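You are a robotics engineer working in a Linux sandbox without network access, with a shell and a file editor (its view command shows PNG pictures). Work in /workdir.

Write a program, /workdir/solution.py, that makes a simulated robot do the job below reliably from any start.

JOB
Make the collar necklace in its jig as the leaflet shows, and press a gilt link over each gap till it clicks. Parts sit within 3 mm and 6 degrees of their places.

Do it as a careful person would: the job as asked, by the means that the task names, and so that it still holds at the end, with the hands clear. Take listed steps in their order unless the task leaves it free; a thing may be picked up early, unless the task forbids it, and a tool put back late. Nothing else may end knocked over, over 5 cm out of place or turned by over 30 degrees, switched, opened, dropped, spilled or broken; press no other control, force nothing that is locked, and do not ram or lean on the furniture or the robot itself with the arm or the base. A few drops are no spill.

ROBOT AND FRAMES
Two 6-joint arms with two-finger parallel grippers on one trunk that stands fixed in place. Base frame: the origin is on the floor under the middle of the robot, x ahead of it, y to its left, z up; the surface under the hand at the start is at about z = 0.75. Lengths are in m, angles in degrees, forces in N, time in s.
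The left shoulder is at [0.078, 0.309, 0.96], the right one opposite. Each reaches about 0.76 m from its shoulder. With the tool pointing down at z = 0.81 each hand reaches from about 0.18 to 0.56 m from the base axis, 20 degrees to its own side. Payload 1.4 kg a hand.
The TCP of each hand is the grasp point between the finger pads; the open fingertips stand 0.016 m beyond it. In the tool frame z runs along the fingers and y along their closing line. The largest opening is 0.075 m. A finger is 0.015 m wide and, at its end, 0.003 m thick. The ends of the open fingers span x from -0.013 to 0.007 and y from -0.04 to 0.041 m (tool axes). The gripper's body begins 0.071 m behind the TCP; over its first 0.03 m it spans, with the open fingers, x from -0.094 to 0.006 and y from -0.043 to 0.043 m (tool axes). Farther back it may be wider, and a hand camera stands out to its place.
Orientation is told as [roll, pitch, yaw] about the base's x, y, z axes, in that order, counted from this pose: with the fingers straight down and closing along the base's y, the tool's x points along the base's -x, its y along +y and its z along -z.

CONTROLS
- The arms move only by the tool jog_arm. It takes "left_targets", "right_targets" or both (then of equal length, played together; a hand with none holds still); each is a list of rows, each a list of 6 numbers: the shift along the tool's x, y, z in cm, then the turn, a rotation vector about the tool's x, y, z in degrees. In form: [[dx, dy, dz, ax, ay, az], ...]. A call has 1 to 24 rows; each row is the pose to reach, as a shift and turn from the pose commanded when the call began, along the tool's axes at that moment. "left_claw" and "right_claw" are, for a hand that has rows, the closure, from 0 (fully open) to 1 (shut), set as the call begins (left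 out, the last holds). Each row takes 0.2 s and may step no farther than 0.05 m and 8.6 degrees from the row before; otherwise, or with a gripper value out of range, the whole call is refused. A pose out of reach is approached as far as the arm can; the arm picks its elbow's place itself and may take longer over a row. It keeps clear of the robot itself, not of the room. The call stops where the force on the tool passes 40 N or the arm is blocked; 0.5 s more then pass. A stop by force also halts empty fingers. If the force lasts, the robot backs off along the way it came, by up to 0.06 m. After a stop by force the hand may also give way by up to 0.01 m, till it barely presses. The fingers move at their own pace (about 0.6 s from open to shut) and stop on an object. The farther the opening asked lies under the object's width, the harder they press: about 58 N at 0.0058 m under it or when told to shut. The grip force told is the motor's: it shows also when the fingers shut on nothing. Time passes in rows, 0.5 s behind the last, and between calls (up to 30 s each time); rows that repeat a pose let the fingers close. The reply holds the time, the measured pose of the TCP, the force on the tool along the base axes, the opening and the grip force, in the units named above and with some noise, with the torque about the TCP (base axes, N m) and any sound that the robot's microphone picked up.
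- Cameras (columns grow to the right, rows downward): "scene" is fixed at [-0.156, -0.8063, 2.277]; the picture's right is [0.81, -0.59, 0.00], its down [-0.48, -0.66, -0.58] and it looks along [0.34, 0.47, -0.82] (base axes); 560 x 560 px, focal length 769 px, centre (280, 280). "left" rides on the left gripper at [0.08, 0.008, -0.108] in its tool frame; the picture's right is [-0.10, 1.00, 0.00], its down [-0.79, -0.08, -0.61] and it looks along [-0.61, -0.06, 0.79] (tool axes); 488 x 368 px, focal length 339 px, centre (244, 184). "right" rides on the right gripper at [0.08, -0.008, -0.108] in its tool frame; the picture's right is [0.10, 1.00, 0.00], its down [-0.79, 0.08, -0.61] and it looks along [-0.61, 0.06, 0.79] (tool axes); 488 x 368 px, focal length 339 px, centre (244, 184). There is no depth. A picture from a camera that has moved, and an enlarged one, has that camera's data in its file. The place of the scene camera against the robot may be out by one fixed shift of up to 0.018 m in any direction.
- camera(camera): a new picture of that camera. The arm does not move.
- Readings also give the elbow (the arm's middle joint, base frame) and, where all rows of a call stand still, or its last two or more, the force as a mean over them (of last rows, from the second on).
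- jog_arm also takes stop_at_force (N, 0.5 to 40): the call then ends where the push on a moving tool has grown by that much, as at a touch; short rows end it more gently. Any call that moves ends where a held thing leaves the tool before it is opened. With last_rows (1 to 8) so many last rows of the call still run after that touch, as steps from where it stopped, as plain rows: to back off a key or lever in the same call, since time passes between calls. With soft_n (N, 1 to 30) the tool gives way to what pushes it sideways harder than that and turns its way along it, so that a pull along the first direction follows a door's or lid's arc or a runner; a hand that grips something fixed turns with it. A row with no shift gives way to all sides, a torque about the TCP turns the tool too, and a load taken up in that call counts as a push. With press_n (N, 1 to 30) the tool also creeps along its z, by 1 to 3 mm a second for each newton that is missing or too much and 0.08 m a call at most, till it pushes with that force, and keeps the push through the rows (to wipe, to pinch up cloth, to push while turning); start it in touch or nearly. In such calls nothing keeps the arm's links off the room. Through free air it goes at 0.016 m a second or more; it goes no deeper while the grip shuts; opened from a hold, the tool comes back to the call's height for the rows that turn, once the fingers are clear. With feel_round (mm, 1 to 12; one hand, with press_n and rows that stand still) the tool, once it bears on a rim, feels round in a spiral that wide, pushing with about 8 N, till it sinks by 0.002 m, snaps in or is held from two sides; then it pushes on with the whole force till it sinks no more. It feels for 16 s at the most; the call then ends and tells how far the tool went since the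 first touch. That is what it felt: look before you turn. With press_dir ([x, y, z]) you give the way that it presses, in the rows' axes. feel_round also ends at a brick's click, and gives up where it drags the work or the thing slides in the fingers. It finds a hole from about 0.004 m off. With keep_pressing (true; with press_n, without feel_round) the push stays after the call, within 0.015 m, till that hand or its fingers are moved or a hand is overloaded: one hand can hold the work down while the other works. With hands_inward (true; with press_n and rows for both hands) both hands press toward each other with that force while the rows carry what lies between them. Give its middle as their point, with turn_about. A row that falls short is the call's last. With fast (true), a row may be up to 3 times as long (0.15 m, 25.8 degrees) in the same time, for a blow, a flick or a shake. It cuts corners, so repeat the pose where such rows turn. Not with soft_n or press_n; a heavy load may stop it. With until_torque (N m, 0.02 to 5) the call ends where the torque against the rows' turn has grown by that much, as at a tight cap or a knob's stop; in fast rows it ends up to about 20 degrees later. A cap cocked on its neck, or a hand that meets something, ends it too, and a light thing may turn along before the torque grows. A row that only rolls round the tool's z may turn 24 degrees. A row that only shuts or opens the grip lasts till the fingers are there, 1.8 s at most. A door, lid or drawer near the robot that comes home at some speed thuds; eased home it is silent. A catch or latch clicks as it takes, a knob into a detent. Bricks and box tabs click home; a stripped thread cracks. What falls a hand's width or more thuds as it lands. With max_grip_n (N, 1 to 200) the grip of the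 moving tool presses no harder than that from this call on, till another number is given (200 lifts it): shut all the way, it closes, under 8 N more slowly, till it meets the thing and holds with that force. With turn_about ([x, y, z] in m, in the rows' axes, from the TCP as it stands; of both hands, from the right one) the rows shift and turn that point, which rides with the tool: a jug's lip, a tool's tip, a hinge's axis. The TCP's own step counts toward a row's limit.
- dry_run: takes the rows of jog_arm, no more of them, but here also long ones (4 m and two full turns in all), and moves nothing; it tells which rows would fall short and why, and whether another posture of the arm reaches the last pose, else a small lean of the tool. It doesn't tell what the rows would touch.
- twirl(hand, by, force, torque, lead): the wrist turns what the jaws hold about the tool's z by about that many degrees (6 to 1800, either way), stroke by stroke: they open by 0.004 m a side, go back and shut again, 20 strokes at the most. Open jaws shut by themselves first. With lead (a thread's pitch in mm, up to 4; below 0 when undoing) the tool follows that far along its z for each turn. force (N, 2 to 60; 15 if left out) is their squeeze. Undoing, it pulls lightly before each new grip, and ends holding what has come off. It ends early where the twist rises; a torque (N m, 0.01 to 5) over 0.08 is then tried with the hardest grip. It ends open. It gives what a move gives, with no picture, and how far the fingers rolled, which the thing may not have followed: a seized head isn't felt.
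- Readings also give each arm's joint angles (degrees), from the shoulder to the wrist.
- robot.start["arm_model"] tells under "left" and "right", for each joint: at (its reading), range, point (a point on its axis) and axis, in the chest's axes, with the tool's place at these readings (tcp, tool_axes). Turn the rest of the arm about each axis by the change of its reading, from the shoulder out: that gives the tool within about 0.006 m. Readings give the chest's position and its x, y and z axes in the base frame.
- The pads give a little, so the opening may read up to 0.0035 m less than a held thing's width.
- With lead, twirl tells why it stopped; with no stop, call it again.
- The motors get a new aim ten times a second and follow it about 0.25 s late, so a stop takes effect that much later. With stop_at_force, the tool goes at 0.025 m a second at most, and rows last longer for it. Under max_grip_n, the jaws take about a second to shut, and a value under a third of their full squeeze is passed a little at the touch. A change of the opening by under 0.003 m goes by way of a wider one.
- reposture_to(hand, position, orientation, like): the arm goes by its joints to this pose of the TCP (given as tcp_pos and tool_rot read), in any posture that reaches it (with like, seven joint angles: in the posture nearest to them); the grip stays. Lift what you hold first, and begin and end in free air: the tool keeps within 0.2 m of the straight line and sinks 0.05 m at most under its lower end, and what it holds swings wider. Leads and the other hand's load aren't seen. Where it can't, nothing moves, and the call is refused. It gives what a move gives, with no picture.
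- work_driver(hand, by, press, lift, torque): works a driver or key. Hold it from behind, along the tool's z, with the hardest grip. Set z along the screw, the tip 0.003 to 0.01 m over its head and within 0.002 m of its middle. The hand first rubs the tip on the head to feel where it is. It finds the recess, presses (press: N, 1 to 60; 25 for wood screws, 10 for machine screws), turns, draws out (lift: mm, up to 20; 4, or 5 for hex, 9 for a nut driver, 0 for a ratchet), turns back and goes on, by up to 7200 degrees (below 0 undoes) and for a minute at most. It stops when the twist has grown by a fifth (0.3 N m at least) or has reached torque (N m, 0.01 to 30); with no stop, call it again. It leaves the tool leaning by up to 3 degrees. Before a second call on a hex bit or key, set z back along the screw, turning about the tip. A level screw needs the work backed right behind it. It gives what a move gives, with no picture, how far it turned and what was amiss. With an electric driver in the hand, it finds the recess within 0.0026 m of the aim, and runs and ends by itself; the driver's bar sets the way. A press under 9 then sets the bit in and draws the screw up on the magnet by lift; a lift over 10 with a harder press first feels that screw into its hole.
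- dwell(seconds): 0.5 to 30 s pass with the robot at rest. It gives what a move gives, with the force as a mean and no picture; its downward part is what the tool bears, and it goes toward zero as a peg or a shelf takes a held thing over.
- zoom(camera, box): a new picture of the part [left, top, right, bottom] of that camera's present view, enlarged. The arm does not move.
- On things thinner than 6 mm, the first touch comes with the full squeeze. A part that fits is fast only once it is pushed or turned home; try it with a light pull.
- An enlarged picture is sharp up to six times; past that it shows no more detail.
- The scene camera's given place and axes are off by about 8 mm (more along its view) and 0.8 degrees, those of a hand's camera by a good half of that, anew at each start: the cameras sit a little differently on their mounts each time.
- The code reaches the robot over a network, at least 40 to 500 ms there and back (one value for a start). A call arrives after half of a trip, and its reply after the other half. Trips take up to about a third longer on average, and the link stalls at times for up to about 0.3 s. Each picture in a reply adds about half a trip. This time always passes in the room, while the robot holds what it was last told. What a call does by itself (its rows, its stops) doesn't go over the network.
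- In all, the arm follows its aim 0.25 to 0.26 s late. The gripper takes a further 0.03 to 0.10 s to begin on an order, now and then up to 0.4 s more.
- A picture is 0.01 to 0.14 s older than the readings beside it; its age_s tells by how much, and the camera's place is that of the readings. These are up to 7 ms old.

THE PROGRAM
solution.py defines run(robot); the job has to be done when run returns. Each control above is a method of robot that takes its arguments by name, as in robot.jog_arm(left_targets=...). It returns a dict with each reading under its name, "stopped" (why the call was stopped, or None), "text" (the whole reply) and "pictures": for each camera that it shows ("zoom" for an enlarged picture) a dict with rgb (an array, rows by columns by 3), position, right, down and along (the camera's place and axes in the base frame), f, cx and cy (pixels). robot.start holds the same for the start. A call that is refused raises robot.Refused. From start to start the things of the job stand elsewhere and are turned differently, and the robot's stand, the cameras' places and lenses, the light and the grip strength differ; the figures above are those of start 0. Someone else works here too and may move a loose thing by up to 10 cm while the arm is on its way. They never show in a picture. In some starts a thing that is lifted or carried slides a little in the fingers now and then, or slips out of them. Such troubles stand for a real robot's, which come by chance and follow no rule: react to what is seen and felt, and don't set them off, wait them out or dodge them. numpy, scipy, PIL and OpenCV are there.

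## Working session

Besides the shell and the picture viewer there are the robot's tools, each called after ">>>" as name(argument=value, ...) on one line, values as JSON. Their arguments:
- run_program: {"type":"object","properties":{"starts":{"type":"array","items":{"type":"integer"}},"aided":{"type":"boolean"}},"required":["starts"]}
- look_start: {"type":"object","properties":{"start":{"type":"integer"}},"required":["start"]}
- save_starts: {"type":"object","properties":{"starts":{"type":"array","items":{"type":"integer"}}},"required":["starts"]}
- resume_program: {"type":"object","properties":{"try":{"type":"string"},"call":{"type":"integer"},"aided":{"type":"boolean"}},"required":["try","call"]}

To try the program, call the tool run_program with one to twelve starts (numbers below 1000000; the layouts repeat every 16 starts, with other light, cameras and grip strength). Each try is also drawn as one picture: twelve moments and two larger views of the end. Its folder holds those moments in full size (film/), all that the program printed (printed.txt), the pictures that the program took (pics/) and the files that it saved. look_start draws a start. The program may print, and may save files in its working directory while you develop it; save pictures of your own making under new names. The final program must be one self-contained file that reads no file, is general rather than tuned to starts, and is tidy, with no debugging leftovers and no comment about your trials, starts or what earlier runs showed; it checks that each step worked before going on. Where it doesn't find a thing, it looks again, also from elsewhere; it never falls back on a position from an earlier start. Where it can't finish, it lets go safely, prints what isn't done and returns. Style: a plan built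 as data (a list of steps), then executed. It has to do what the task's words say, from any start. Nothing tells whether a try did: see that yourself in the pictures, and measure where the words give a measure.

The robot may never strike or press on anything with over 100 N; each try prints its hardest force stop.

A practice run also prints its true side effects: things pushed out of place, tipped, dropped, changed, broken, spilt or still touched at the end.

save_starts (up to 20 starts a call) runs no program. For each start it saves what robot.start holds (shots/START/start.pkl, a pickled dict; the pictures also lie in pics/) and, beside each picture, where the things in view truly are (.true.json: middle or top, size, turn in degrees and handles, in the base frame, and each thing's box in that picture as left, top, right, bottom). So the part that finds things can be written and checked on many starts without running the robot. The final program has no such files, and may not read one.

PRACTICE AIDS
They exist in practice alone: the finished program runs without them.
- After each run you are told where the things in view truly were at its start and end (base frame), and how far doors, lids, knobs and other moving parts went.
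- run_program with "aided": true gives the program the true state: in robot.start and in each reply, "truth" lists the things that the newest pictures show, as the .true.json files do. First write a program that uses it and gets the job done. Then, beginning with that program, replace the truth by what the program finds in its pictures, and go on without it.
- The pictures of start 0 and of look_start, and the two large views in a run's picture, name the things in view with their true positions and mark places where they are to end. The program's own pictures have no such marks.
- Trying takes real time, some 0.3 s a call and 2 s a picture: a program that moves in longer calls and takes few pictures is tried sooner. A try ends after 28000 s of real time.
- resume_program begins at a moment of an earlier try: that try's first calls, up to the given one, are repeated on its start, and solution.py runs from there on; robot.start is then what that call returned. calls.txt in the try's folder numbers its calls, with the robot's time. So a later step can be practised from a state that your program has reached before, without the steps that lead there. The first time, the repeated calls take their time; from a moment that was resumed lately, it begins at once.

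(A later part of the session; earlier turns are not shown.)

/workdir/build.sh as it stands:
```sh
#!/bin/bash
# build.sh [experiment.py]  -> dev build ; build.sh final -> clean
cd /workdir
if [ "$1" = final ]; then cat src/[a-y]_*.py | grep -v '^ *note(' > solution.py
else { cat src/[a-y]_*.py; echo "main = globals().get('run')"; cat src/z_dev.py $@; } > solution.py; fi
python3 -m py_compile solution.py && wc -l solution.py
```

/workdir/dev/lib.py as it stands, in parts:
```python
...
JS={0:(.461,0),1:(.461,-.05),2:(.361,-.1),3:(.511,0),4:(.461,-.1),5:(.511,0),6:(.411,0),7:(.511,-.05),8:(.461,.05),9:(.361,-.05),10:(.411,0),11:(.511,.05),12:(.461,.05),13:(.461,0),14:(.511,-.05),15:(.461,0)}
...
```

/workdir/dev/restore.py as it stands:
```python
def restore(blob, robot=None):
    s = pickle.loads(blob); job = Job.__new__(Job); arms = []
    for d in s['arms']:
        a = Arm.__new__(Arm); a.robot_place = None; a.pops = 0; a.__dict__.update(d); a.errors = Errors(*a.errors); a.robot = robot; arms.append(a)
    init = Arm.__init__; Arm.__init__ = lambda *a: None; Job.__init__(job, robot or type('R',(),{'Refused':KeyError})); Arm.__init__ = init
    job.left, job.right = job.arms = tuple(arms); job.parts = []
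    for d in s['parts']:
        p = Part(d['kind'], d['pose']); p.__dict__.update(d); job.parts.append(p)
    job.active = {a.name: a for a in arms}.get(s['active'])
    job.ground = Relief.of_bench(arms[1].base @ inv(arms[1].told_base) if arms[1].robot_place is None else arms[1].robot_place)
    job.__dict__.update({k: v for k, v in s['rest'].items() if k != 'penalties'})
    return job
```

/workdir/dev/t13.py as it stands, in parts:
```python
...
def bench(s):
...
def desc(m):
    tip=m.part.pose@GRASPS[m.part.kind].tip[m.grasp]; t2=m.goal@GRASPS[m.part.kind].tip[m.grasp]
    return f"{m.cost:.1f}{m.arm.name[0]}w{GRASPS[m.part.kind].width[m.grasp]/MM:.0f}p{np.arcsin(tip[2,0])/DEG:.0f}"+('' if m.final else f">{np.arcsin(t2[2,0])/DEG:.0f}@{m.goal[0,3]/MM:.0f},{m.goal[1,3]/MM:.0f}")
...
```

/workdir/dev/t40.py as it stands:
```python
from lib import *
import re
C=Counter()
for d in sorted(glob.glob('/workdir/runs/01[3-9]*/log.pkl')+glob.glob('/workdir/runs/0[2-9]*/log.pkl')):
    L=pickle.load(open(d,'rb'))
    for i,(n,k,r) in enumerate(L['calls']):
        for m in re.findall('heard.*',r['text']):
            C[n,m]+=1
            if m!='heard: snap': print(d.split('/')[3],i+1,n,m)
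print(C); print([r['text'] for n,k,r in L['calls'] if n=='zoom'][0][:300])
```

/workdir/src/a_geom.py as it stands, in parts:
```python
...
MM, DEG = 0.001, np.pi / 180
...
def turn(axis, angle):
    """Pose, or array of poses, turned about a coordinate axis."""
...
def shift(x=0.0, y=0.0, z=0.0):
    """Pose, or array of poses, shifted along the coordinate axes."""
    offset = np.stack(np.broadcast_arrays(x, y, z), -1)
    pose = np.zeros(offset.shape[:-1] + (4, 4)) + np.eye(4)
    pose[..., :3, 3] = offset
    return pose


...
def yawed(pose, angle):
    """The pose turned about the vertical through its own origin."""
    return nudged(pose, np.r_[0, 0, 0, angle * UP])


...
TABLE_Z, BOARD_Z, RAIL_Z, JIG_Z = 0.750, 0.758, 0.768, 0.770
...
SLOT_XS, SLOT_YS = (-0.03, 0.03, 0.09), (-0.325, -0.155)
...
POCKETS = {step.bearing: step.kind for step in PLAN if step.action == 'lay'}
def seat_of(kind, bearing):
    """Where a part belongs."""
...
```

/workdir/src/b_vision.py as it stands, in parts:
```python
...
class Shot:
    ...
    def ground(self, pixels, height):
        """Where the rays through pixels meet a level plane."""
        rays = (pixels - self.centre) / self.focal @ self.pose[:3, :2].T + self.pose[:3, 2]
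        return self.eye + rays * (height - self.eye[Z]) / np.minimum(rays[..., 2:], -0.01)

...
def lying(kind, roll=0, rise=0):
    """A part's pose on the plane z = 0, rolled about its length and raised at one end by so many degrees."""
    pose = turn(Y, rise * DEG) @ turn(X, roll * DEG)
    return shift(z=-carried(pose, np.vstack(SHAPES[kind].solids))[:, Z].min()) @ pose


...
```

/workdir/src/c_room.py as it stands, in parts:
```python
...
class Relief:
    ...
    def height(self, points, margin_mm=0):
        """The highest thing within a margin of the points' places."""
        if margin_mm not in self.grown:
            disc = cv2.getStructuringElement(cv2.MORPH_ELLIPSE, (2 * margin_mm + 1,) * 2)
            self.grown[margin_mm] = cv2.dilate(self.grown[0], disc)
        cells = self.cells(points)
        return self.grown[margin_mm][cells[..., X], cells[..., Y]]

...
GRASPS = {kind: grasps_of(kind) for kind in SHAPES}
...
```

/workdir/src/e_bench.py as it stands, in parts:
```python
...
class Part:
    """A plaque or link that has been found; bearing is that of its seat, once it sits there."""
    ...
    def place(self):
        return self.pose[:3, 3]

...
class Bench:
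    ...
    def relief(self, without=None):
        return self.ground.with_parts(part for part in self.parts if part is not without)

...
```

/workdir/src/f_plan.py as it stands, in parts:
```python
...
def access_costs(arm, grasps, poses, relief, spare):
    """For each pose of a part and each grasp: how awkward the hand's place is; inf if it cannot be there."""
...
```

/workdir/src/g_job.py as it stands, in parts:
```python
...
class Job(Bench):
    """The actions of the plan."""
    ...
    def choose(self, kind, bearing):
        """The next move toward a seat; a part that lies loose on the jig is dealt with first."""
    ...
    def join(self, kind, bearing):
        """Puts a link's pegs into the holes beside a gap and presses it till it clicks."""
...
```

```bash
cd /workdir/dev; cat > t54.py <<'E'
from t13 import *
rng=np.random.default_rng(int(sys.argv[1]))
def job(s):
    b=bench(s); j=Job.__new__(Job); j.__dict__.update(b.__dict__); j.penalties={k:np.zeros((2,len(g.tip))) for k,g in GRASPS.items()}; j.parts=[Part(k,seat_of(k,a),a) for a,k in POCKETS.items()]; return j
describe=lambda m:''
import lib; lib.describe=describe
def rand(j,way):
    while 1:
        x,y=rng.uniform(-.195,.19),rng.uniform(-.46,-.08); p=Part('link',shift(x,y)@turn(Z,rng.uniform(0,7))@lying('link',*way)); h=j.ground.height(np.vstack(p.solids),2)
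        if np.ptp(h)==0 and h[0]<.76 and not(x>.12 and y>-.205): p.pose=shift(z=h[0])@p.pose; return p
if __name__=='__main__':
  for s in eval(sys.argv[2]):
    j=job(s); rel=j.relief()
    for way in ((0,0),(90,0),(180,0),(0,90)):
        C=Counter();bad=[]
        for n in range(100):
            p=rand(j,way)
            for sk in (0,15,-15,30,-30,45,-45,99):
                if sk==99: bad.append((p.place[:2]/MM).round().tolist()); break
                c=np.array([access_costs(a,GRASPS['link'],yawed(p.pose,sk*DEG)[None],rel,8*MM)[0] for a in j.arms])+np.where((GRASPS['link'].width>.018)&(sk!=0),np.inf,0)
                if np.isfinite(c.min()): break
            C[abs(sk)]+=1
        print(JS[s],way,dict(C),bad[:6])
E
(python3 t54.py 1 "[2,11]" > /tmp/o1 &  python3 t54.py 2 "[7,8]" > /tmp/o2; wait); cat /tmp/o1 /tmp/o2
```

```text
(0.361, -0.1) (0, 0) {0: 100} []
(0.361, -0.1) (90, 0) {0: 97, 99: 2, 15: 1} [[-192.0, -295.0], [-191.0, -217.0]]
(0.361, -0.1) (180, 0) {0: 97, 99: 2, 15: 1} [[-187.0, -99.0], [188.0, -216.0]]
(0.361, -0.1) (0, 90) {0: 96, 15: 2, 30: 1, 99: 1} [[-193.0, -139.0]]
(0.511, 0.05) (0, 0) {0: 98, 15: 2} []
(0.511, 0.05) (90, 0) {0: 100} []
(0.511, 0.05) (180, 0) {0: 95, 15: 1, 45: 2, 30: 2} []
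(0.511, 0.05) (0, 90) {0: 100} []
(0.511, -0.05) (0, 0) {0: 99, 15: 1} []
(0.511, -0.05) (90, 0) {0: 99, 45: 1} []
(0.511, -0.05) (180, 0) {0: 99, 99: 1} [[188.0, -218.0]]
(0.511, -0.05) (0, 90) {0: 99, 15: 1} []
(0.461, 0.05) (0, 0) {0: 100} []
(0.461, 0.05) (90, 0) {0: 100} []
(0.461, 0.05) (180, 0) {0: 100} []
(0.461, 0.05) (0, 90) {0: 100} []
```

```bash
cd /workdir/dev; cat > t55.py <<'E'
from t54 import *
def chain(j,p,gap):
    out=[];t=time.time()
    for _ in range(7):
        j.parts=j.parts[:9]+[p]
        try: m=j.choose(p.kind,gap)
        except Setback: out.append('NONE'); break
        out.append(desc(m)+(f'sk{m.skew/DEG:.0f}' if m.skew else ''))
        if m.final: break
        g=m.goal; yaw=np.arctan2(g[1,0],g[0,0]); loc=turn(Z,-yaw)@g; roll=round(np.arctan2(-loc[1,2],loc[1,1])/DEG/90)*90
        if roll==0 and abs(g[2,0])>.5: roll=rng.choice([90,-90])
        P=shift(g[0,3]+rng.normal(0,.002),g[1,3]+rng.normal(0,.002),BOARD_Z)@turn(Z,yaw+rng.normal(0,4)*DEG)@lying('link',roll) if roll else shift(min(SLOT_XS,key=lambda x:abs(x-g[0,3])),g[1,3],.7725)@turn(Z,yaw)
        p=Part('link',P)
    return ' '.join(out)+f' {time.time()-t:.0f}s'
for s in eval(sys.argv[2]):
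    j=job(s)
    if s==4:
        p=[p for p in bench(4).parts if p.place[0]>.17 and p.kind=='link'][0]; print(chain(j,p,-160)); continue
    for way in ((90,0),(180,0),(0,90)):
        for n in range(2): p=rand(j,way); print(JS[s],way,(p.place[:2]/MM).round(),chain(j,p,rng.choice([-80,-120,-160])),flush=True)
E
(python3 t55.py 1 "[4,11]" > /tmp/o1 2>&1 &  python3 t55.py 2 "[2,5]" > /tmp/o2 2>&1; wait); cat /tmp/o1 /tmp/o2
```

```text
20.8rw12p-40>-40@-30,-305sk15 0.4rw29p-25 24s
(0.511, 0.05) (90, 0) [ 170. -342.] 18.2rw9p-40>-40@-135,-210 8.8rw29p25>-55@-28,-305 1.8rw29p-30 28s
(0.511, 0.05) (90, 0) [ 109. -345.] 16.5rw9p-45>-45@-135,-210 7.4rw29p25>-55@-28,-305 0.4rw29p-25 31s
(0.511, 0.05) (180, 0) [ -94. -175.] 15.6rw29p-50>28@-135,-210 7.4rw29p25>-55@-28,-305 0.4rw29p-25 30s
(0.511, 0.05) (180, 0) [  13. -355.] 15.6rw29p-50>28@-135,-210 7.4rw29p25>-55@-28,-305 0.4rw29p-25 30s
(0.511, 0.05) (0, 90) [  33. -361.] 20.1rw17p40>-50@-135,-110 7.9rw29p25>-55@-28,-305 0.4rw29p-25 33s
(0.511, 0.05) (0, 90) [-121. -155.] 21.4rw12p-10>-55@-135,-110 7.4rw29p25>-55@-28,-305 0.4rw29p-25 34s
(0.361, -0.1) (90, 0) [ -94. -347.] 8.3rw29p30>-50@92,-305 0.4rw29p-25 11s
(0.361, -0.1) (90, 0) [  21. -403.] 8.8rw29p20>-50@93,-305 0.4rw29p-25 9s
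(0.361, -0.1) (180, 0) [  63. -299.] 16.6rw29p-50>28@-135,-210 8.4rw29p30>-50@92,-305 0.6rw29p-10 22s
(0.361, -0.1) (180, 0) [ -62. -266.] 26.1rw12p-10>-10@0,185 17.6rw29p-45>23@-135,-210 9.4rw29p30>-50@92,-305 0.6rw29p-10 35s
(0.361, -0.1) (0, 90) [-155. -383.] 22.3rw17p-10>35@-135,-210 8.3rw29p30>-50@92,-305 0.4rw29p-25 28s
(0.361, -0.1) (0, 90) [   4. -234.] 22.4rw17p-10>35@-135,-210 8.4rw29p30>-50@92,-305 0.6rw29p-10 29s
(0.511, 0) (90, 0) [ -64. -261.] 10.8rw29p5>-55@-25,-305 1.1rw29p-25 14s
(0.511, 0) (90, 0) [ 180. -235.] 15.6rw29p-40>-40@-135,-210 8.1rw29p25>-55@-28,-305 1.1rw29p-25 28s
(0.511, 0) (180, 0) [-125. -231.] 16.3rw29p-50>28@-135,-110 8.1rw29p25>-55@-28,-305 1.1rw29p-25 29s
(0.511, 0) (180, 0) [-108. -198.] 16.3rw29p-50>28@-135,-110 8.1rw29p25>-55@-28,-305 1.1rw29p-25 30s
(0.511, 0) (0, 90) [ 107. -455.] 21.6rw12p-40>5@-135,-110 7.4rw29p25>-55@-28,-305 0.4rw29p-25 34s
(0.511, 0) (0, 90) [ -23. -339.] 21.4rw17p-50>-5@-135,-110 7.4rw29p25>-55@-28,-305 0.4rw29p-25 35s
```

```bash
cd /workdir; ./build.sh; python3 -m pyflakes solution.py 2>/dev/null | head
```

```text
1839 solution.py
```

>>> run_program(starts=[9,21,8,20], aided=true)

```text
start 9: the program ran to its end; ended at 1480 s after 674 calls; force stops 0; side effects: none; picture: runs/020_start9/film.png
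truly, at the start (base frame, m): centre plaque middle [0.21, -0.346, 0.763], turned -91.0 degrees; painted plaque middle [0.28, 0.331, 0.761], turned -90.0 degrees; painted plaque middle [0.447, 0.14, 0.763], turned 90.0 degrees; painted plaque middle [0.384, 0.167, 0.763], turned -60.0 degrees; painted plaque middle [0.48, 0.334, 0.76], turned 171.0 degrees; gilt link middle [0.41, -0.238, 0.766], turned 101.0 degrees; gilt link middle [0.464, -0.411, 0.766], turned -177.0 degrees; gilt link middle [0.518, -0.384, 0.758], turned -129.0 degrees; gilt link middle [0.313, -0.437, 0.758], turned 81.0 degrees; gilt link middle [0.275, -0.218, 0.766], turned -80.0 degrees; gilt link middle [0.283, -0.386, 0.766], turned -71.0 degrees; gilt link middle [0.212, -0.184, 0.766], turned -90.0 degrees; gilt link middle [0.38, -0.433, 0.756], turned 15.0 degrees; gilt link middle [0.358, -0.265, 0.766], turned -172.0 degrees; necklace jig middle [0.361, -0.05, 0.765], turned -90.0 degrees; black project board middle [0.341, -0.05, 0.758], turned -90.0 degrees
truly, at the end (base frame, m): centre plaque middle [0.27, -0.049, 0.775], turned 90.0 degrees; painted plaque middle [0.301, 0.002, 0.775], turned 49.0 degrees; painted plaque middle [0.348, 0.028, 0.775], turned 10.0 degrees; painted plaque middle [0.4, -0.118, 0.775], turned -150.0 degrees; painted plaque middle [0.435, -0.076, 0.775], turned -110.0 degrees; painted plaque middle [0.435, -0.023, 0.775], turned -71.0 degrees; painted plaque middle [0.401, 0.019, 0.775], turned -30.0 degrees; painted plaque middle [0.347, -0.127, 0.775], turned 169.0 degrees; painted plaque middle [0.301, -0.1, 0.775], turned 130.0 degrees; gilt link middle [0.323, 0.017, 0.783], turned -131.0 degrees; gilt link middle [0.375, 0.025, 0.783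], turned 10.0 degrees; gilt link middle [0.29, -0.023, 0.783], turned -91.0 degrees; gilt link middle [0.42, -0.001, 0.783], turned 150.0 degrees; gilt link middle [0.419, -0.098, 0.783], turned -110.0 degrees; gilt link middle [0.436, -0.05, 0.783], turned -70.0 degrees; gilt link middle [0.323, -0.115, 0.783], turned -11.0 degrees
Done: nine plaques lie in their pockets and nine links have clicked.

start 21: the program ran to its end; ended at 1601 s after 796 calls; force stops 0; side effects: none; picture: runs/020_start21/film.png
truly, at the start (base frame, m): centre plaque middle [0.37, -0.277, 0.763], turned -36.0 degrees; painted plaque middle [0.535, 0.335, 0.763], turned 63.0 degrees; painted plaque middle [0.601, 0.16, 0.763], turned 179.0 degrees; painted plaque middle [0.356, 0.319, 0.763], turned 11.0 degrees; painted plaque middle [0.433, 0.372, 0.763], turned 85.0 degrees; painted plaque middle [0.463, 0.223, 0.763], turned -109.0 degrees; painted plaque middle [0.561, 0.251, 0.763], turned 180.0 degrees; painted plaque middle [0.355, 0.241, 0.763], turned 52.0 degrees; painted plaque middle [0.624, 0.34, 0.763], turned 93.0 degrees; gilt link middle [0.597, -0.358, 0.766], turned 77.0 degrees; gilt link middle [0.671, -0.216, 0.764], turned 109.0 degrees; gilt link middle [0.674, -0.299, 0.758], turned 117.0 degrees; gilt link middle [0.35, -0.088, 0.766], turned 79.0 degrees; gilt link middle [0.487, -0.179, 0.768], turned -39.0 degrees; gilt link middle [0.537, -0.345, 0.764], turned -140.0 degrees; gilt link middle [0.425, -0.351, 0.766], turned -180.0 degrees
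truly, at the end (base frame, m): centre plaque middle [0.421, 0.001, 0.775], turned 89.0 degrees; painted plaque middle [0.451, 0.052, 0.775], turned 49.0 degrees; painted plaque middle [0.498, -0.077, 0.775], turned 170.0 degrees; painted plaque middle [0.552, 0.069, 0.775], turned -30.0 degrees; painted plaque middle [0.586, 0.027, 0.775], turned -71.0 degrees; painted plaque middle [0.586, -0.027, 0.775], turned -111.0 degrees; painted plaque middle [0.551, -0.068, 0.775], turned -151.0 degrees; painted plaque middle [0.499, 0.079, 0.775], turned 10.0 degrees; painted plaque middle [0.451, -0.049, 0.775], turned 130.0 degrees; gilt link middle [0.57, 0.049, 0.783], turned 150.0 degrees; gilt link middle [0.524, -0.074, 0.783], turned 30.0 degrees; gilt link middle [0.473, -0.065, 0.783], turned -10.0 degrees; gilt link middle [0.441, 0.027, 0.783], turned 89.0 degrees; gilt link middle [0.569, -0.048, 0.783], turned 69.0 degrees; gilt link middle [0.44, -0.024, 0.783], turned -50.0 degrees; gilt link middle [0.587, 0.0, 0.783], turned 110.0 degrees
lay yellow -20: the part is no longer where it was
Done: nine plaques lie in their pockets and nine links have clicked.

start 8: the program ran to its end; ended at 1540 s after 719 calls; force stops 0; side effects: none; picture: runs/020_start8/film.png
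truly, at the start (base frame, m): centre plaque middle [0.297, -0.185, 0.763], turned 16.0 degrees; painted plaque middle [0.432, 0.409, 0.763], turned -180.0 degrees; painted plaque middle [0.55, 0.312, 0.763], turned -1.0 degrees; painted plaque middle [0.288, 0.361, 0.763], turned -9.0 degrees; painted plaque middle [0.509, 0.246, 0.763], turned -57.0 degrees; painted plaque middle [0.313, 0.276, 0.763], turned -132.0 degrees; painted plaque middle [0.43, 0.315, 0.763], turned -103.0 degrees; painted plaque middle [0.51, 0.43, 0.762], turned -61.0 degrees; painted plaque middle [0.576, 0.385, 0.763], turned -84.0 degrees; gilt link middle [0.563, -0.314, 0.766], turned 12.0 degrees; gilt link middle [0.626, -0.16, 0.758], turned -177.0 degrees; gilt link middle [0.34, -0.258, 0.766], turned 29.0 degrees; gilt link middle [0.502, -0.357, 0.758], turned -115.0 degrees; gilt link middle [0.377, -0.197, 0.766], turned -137.0 degrees; gilt link middle [0.331, -0.339, 0.758], turned -175.0 degrees; gilt link middle [0.294, -0.11, 0.766], turned 134.0 degrees
truly, at the end (base frame, m): centre plaque middle [0.372, 0.051, 0.775], turned 90.0 degrees; painted plaque middle [0.402, 0.102, 0.775], turned 49.0 degrees; painted plaque middle [0.449, 0.128, 0.775], turned 10.0 degrees; painted plaque middle [0.502, 0.119, 0.775], turned -30.0 degrees; painted plaque middle [0.536, 0.078, 0.775], turned -70.0 degrees; painted plaque middle [0.536, 0.024, 0.775], turned -110.0 degrees; painted plaque middle [0.501, -0.017, 0.775], turned -150.0 degrees; painted plaque middle [0.448, -0.027, 0.775], turned 170.0 degrees; painted plaque middle [0.402, 0.0, 0.775], turned 129.0 degrees; gilt link middle [0.538, 0.051, 0.783], turned -70.0 degrees; gilt link middle [0.52, 0.002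, 0.783], turned 69.0 degrees; gilt link middle [0.475, -0.024, 0.783], turned -150.0 degrees; gilt link middle [0.391, 0.077, 0.783], turned -89.0 degrees; gilt link middle [0.424, -0.015, 0.783], turned 169.0 degrees; gilt link middle [0.521, 0.1, 0.783], turned -31.0 degrees; gilt link middle [0.391, 0.025, 0.783], turned -51.0 degrees
join link -40: the part has slid too far in the fingers
Done: nine plaques lie in their pockets and nine links have clicked.

start 20: the program ran to its end; ended at 1761 s after 849 calls; force stops 0; side effects: none; picture: runs/020_start20/film.png
truly, at the start (base frame, m): centre plaque middle [0.305, -0.32, 0.763], turned -106.0 degrees; painted plaque middle [0.359, 0.278, 0.762], turned 89.0 degrees; painted plaque middle [0.547, 0.09, 0.763], turned 90.0 degrees; painted plaque middle [0.291, 0.08, 0.763], turned -6.0 degrees; painted plaque middle [0.479, 0.09, 0.763], turned 90.0 degrees; painted plaque middle [0.298, 0.166, 0.763], turned 173.0 degrees; painted plaque middle [0.392, 0.177, 0.763], turned -27.0 degrees; painted plaque middle [0.48, 0.276, 0.762], turned -37.0 degrees; painted plaque middle [0.547, 0.19, 0.763], turned 90.0 degrees; gilt link middle [0.634, -0.31, 0.758], turned 34.0 degrees; gilt link middle [0.629, -0.445, 0.758], turned 7.0 degrees; gilt link middle [0.496, -0.502, 0.758], turned 104.0 degrees; gilt link middle [0.311, -0.408, 0.766], turned 170.0 degrees; gilt link middle [0.37, -0.418, 0.766], turned -153.0 degrees; gilt link middle [0.434, -0.499, 0.758], turned -75.0 degrees; gilt link middle [0.305, -0.147, 0.766], turned 2.0 degrees
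truly, at the end (base frame, m): centre plaque middle [0.37, -0.099, 0.775], turned 89.0 degrees; painted plaque middle [0.401, -0.048, 0.775], turned 49.0 degrees; painted plaque middle [0.447, -0.178, 0.775], turned 170.0 degrees; painted plaque middle [0.5, -0.169, 0.775], turned -151.0 degrees; painted plaque middle [0.536, -0.074, 0.775], turned -71.0 degrees; painted plaque middle [0.535, -0.128, 0.775], turned -111.0 degrees; painted plaque middle [0.502, -0.032, 0.775], turned -31.0 degrees; painted plaque middle [0.449, -0.021, 0.775], turned 9.0 degrees; painted plaque middle [0.4, -0.15, 0.775], turned 129.0 degrees; gilt link middle [0.39, -0.125, 0.783], turned -50.0 degrees; gilt link middle [0.519, -0.149, 0.783], turned 69.0 degrees; gilt link middle [0.474, -0.175, 0.783], turned 29.0 degrees; gilt link middle [0.52, -0.052, 0.783], turned 149.0 degrees; gilt link middle [0.476, -0.025, 0.783], turned 10.0 degrees; gilt link middle [0.423, -0.165, 0.783], turned 169.0 degrees; gilt link middle [0.39, -0.073, 0.783], turned -91.0 degrees
join link 0: the part is no longer where it was
Done: nine plaques lie in their pockets and nine links have clicked.
```

```bash
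cd /workdir; cp -r src src_020; cd dev; python3 t46.py 020 | cut -c1-110; python3 t40.py 020 2>&1 | tail -12 | cut -c1-200
```

```text
020_4 160 r w29 -20 1 [0.9 -0.4 0.5] [0.5 -0.2 -0.1] [1.5 -0.5 7.9] [1.5 -1. 2. ]
020_4 160 r w29 -20 2 [0.7 0.3 0.2] [-0.3 0.3 -0.1] [0.9 0.4 7.3] [-0.3 -0.9 -2.1] [0.8 -0.1 -4.1] OK
020_4 120 r w29 -20 1 [-49.1 -9.9 -31.1] [-0. -0.4 0.8] [0.6 -0.2 4.1] [-0.7 -0.3 -3. ] [0.9 -0.1 -4. ] OK
020_4 80 r w29 -20 1 [-0.6 -0.8 0.5] [0.1 -0.6 0.8] [0.5 -0.8 3.3] [0.7 0.6 -4.2] OK
020_4 40 r w29 -25 1 [-0.2 -0.1 0.4] [-0.2 0.1 0.7] [0.1 -0.4 3.8] [0.4 -0.1 -4.1] OK
020_4 0 r w29 -35 1 [1.8 51.6 -31.4] [-0.5 -0.2 -0.7] [-0.1 0. 3.8] [0.1 -0.4 -4.3] OK
020_4 -40 r w12 -30 1 [-1.6 -0.7 0.9] [0.7 0.2 0.9] [0.3 0.4 4.1] [-0.9 -0. -2.3] [1.8 -0.4 -4.7] OK
020_4 -80 r w29 -15 1 [-1.2 -1. 1.4] [0.3 0. -0.3] [0.2 0.3 3.7] [-0. 0.2 -5.1] OK
020_4 -120 r w29 -15 1 [-1.9 -0.1 1.4] [-0.6 0.5 0.2] [0.3 1.1 3.4] [0.4 0.1 -5.5] OK
020_4 -160 r w29 -15 1 [-0.5 1.1 0.7] [0.5 0.4 0.3] [0.6 0.6 3.9] [-0. -0.1 -4.7] OK
020_5 160 r w29 -30 1 [0.8 0.5 -0.4] [-0.4 -0.3 0.2] [-0.4 -0. 3.7] [0.4 -0.3 -3.1] OK
020_5 120 l w29 -40 1 [-10.1 -50.3 -30.4] [-0. 0.2 0.3] [-1.2 0.6 3.6] [1.1 -1.2 -4.4] OK
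020_5 80 r w29 -45 1 [-94.9 16.2 -31.6] [0.4 -0.1 0.1] [1.6 0.5 7.8] [-2.2 -0.8 -4.6] [2. 1.6 -1.8] OK
020_5 40 r w29 -45 1 [2.1 0.4 0.1] [0.6 -0.3 0.4] [-0.7 -0.7 3.1] [0.4 0.2 -2.3] OK
020_5 0 r w29 -45 1 [0.4 0.3 0.9] [0.5 0.1 0.6] [-0.9 -0.6 2.6] [0.8 0.4 -3.7] OK
020_5 -40 r w12 -30 1 [0.9 0.8 -0.1] [0. 0. -0.7] [1.7 0.1 7.5] [-2.1 -0.8 -3.5] [1.3 -0.1 -2.3] OK
020_5 -80 r w29 -30 1 [-0. 0.8 0.2] [-0.5 -0.1 -1. ] [0.1 -0.4 1.8] [-0.6 0.6 -2. ] OK
020_5 -120 r w29 -20 1 [0.1 1.4 -0.1] [-0.3 -0.1 -0.7] [0.4 0. 4.1] [-1.2 -0.3 -3.9] [1.5 0.2 -2.4] OK
020_5 -160 r w29 -20 1 [-0.1 0.9 0.9] [0.4 -0.7 -0.2] [0.8 -0.6 4.3] [-0.8 -0.6 -3.5] [1.5 0.4 -2.7] OK
020_8 160 r w29 -20 1 [0.3 -1.8 -0.7] [0.3 -0.2 0.2] [0.4 0.5 4.5] [-0.8 0.1 -2.9] [0.6 0. -1.3] OK
020_8 120 l w29 -15 1 [-11.6 -50.1 -29.4] [0.5 0.1 0.6] [0.4 0.5 4. ] [0.4 0.2 -4.7] OK
020_8 80 l w29 -30 1 [-57.8 -77.6 -28.5] [0.1 -0.3 -0.2] [0.6 -0.1 4.1] [-1. 0.9 -3.9] [1.5 -0.5 -3.5] OK
020_8 40 l w29 -30 1 [0. 0.7 0.6] [0.6 0.5 -0.5] [0.7 -0.4 5. ] [-1.2 -0.7 -3.4] [1.6 1.3 -2.8] OK
020_8 0 r w29 -40 1 [0.4 -0.1 1. ] [0. -0.3 0.4] [-0.3 -0.1 2.3] [0.5 -0.5 -3.6] OK
020_8 -40 r w12 -30 1 [0.5 -0.8 0.6] [-0.1 -0.5 0.7] [0.1 -0.7 1.5] [0.1 -0.1 -1.9] OK
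020_8 -80 r w29 -25 1 [0.4 -0.1 0.6] [-0.7 -0. 0.1] [-0.3 1.2 2.5] [0.2 -0.1 -2.8] OK
020_8 -120 r w29 -20 1 [0.3 0.2 0.4] [0.4 -0.6 0.4] [0.3 -0.9 4.3] [-1.3 -0.7 -3.6] [0.7 0.1 -2.3] OK
020_8 -160 r w29 -55 1 [0.2 -0.1 0.6] [0.7 0. -0.2] [-0.1 -0.2 3.5] [1.6 -1.3 -4.1] OK
020_9 160 r w29 -10 1 [-0.1 0.4 1.2] [0.3 0.1 0.5] [0.1 0.1 3.4] [0.2 1. -4.9] OK
020_9 120 r w29 -25 1 [-0.1 -0. 0.8] [-0.5 0.4 -0.5] [0.1 0.6 2.9] [0.8 -0.1 -3.6] OK
020_9 80 r w29 -20 1 [-1. -1. 1.5] [0.3 0.1 0.3] [0.4 0.1 2.9] [0.8 -0.4 -4.2] OK
020_9 40 r w29 -15 1 [-0.6 -0.4 0.8] [0.1 0.2 1. ] [0.4 -0.2 3.9] [0.5 0.3 -5. ] OK
020_9 0 r w29 -5 1 [0.1 -0.1 1.7] [0. -0.7 0.1] [0.6 -0.6 3.8] [-0.5 0.2 -5.6] OK
020_9 -40 r w29 -0 1 [0. 0.8 1.4] [-0.2 0.5 0.4] [-0.5 0.5 3.4] [0.5 -0.1 -5. ] OK
020_9 -80 r w29 -20 1 [54.6 2.4 -29.1] [-0.5 -0.1 0.7] [-0.5 0.6 3.1] [0.5 0.3 -3.9] OK
020_9 -120 r w29 10 1 [-0.9 -0.2 2.4] [0. 0. -0.1] [0.2 -0.2 3.3] [1.5 0.7 -6. ] OK
020_9 -160 r w29 -10 1 [-3.3 -50.8 -28.6] [-0.2 -0.6 -0.3] [1. -0.3 5.5] [0.4 -0.3 -0.5]
020_9 -160 r w29 -10 2 [-2. -52. -28.6] [0.5 -0.2 -0.2] [1.7 -0.5 5.2] [0.3 -0.7 -0.6]
020_9 -160 r w29 -10 3 [-5.8 -50.3 -29.1] [-0.6 0.4 -0.5] [0.4 0.4 3.6] [0.6 0. -5.8] OK
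016_start7 688 jog_arm heard: pop
017_start0 512 jog_arm heard: pop
017_start3 378 jog_arm heard: thud, thud
Counter({('jog_arm', 'heard: snap'): 96, ('jog_arm', 'heard: pop'): 2, ('jog_arm', 'heard: thud, thud'): 1})
1.83 times; it has an f, cx and cy of its own
```

View /workdir/runs/020_start20/film.png

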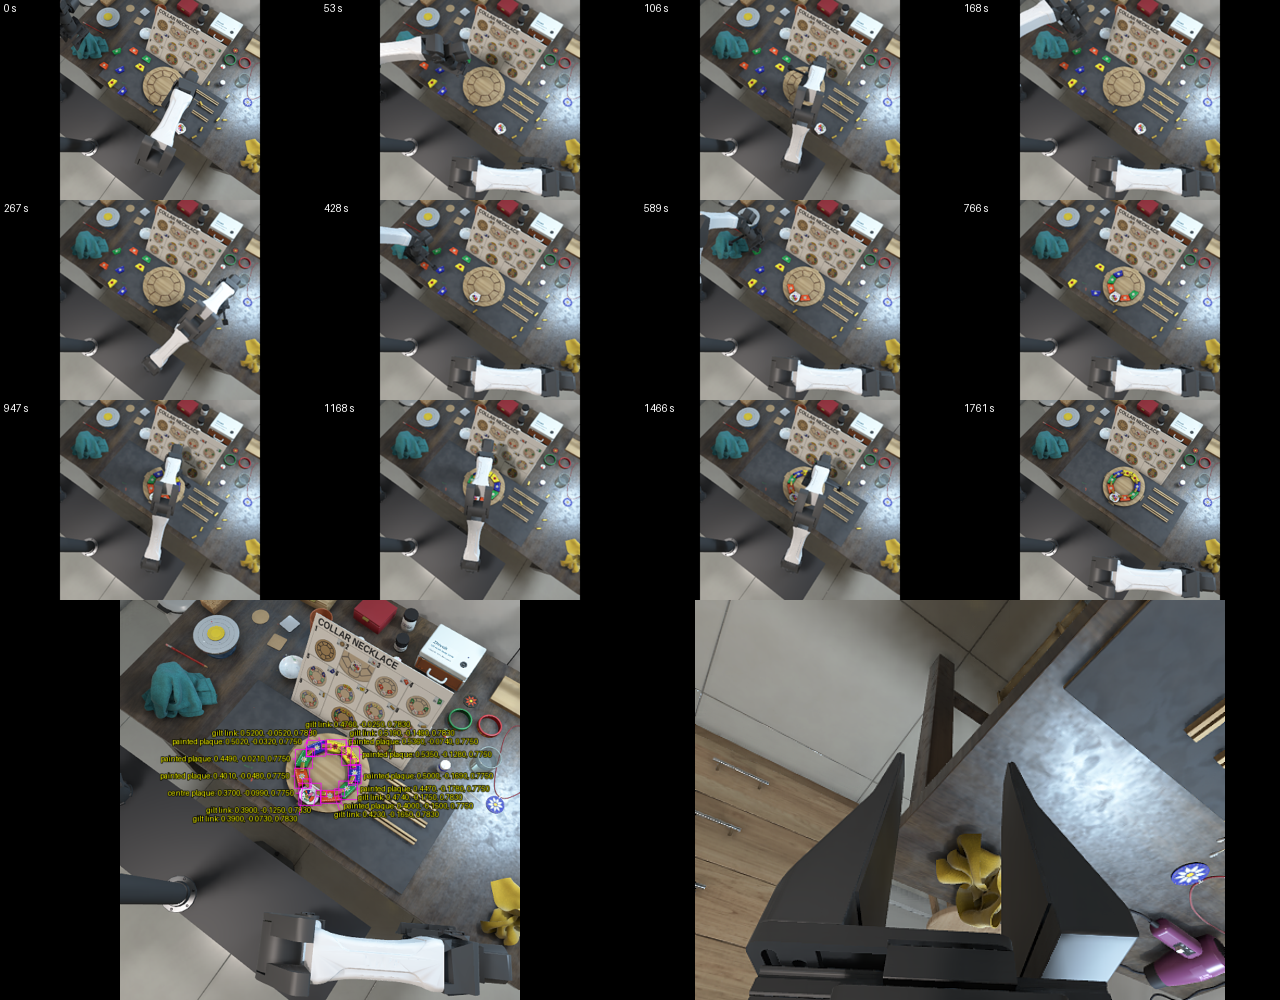

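```bash
cd /workdir && wc -l src/*.py && cat build.sh && ls runs | tail -20
```

```text
  288 src/a_geom.py
  332 src/b_vision.py
  160 src/c_room.py
  280 src/d_arm.py
  227 src/e_bench.py
  120 src/f_plan.py
  365 src/g_job.py
   66 src/z_dev.py
 1838 total
#!/bin/bash
# build.sh [experiment.py]  -> dev build ; build.sh final -> clean
cd /workdir
if [ "$1" = final ]; then cat src/[a-y]_*.py | grep -v '^ *note(' > solution.py
else { cat src/[a-y]_*.py; echo "main = globals().get('run')"; cat src/z_dev.py $@; } > solution.py; fi
python3 -m py_compile solution.py && wc -l solution.py
015_start6
015_start7
016_start0
016_start2
016_start6
016_start7
017_start0
017_start1
017_start3
017_start4
018_start3
018_start5
018_start8
018_start9
019_start2
019_start9
020_start20
020_start21
020_start8
020_start9
```

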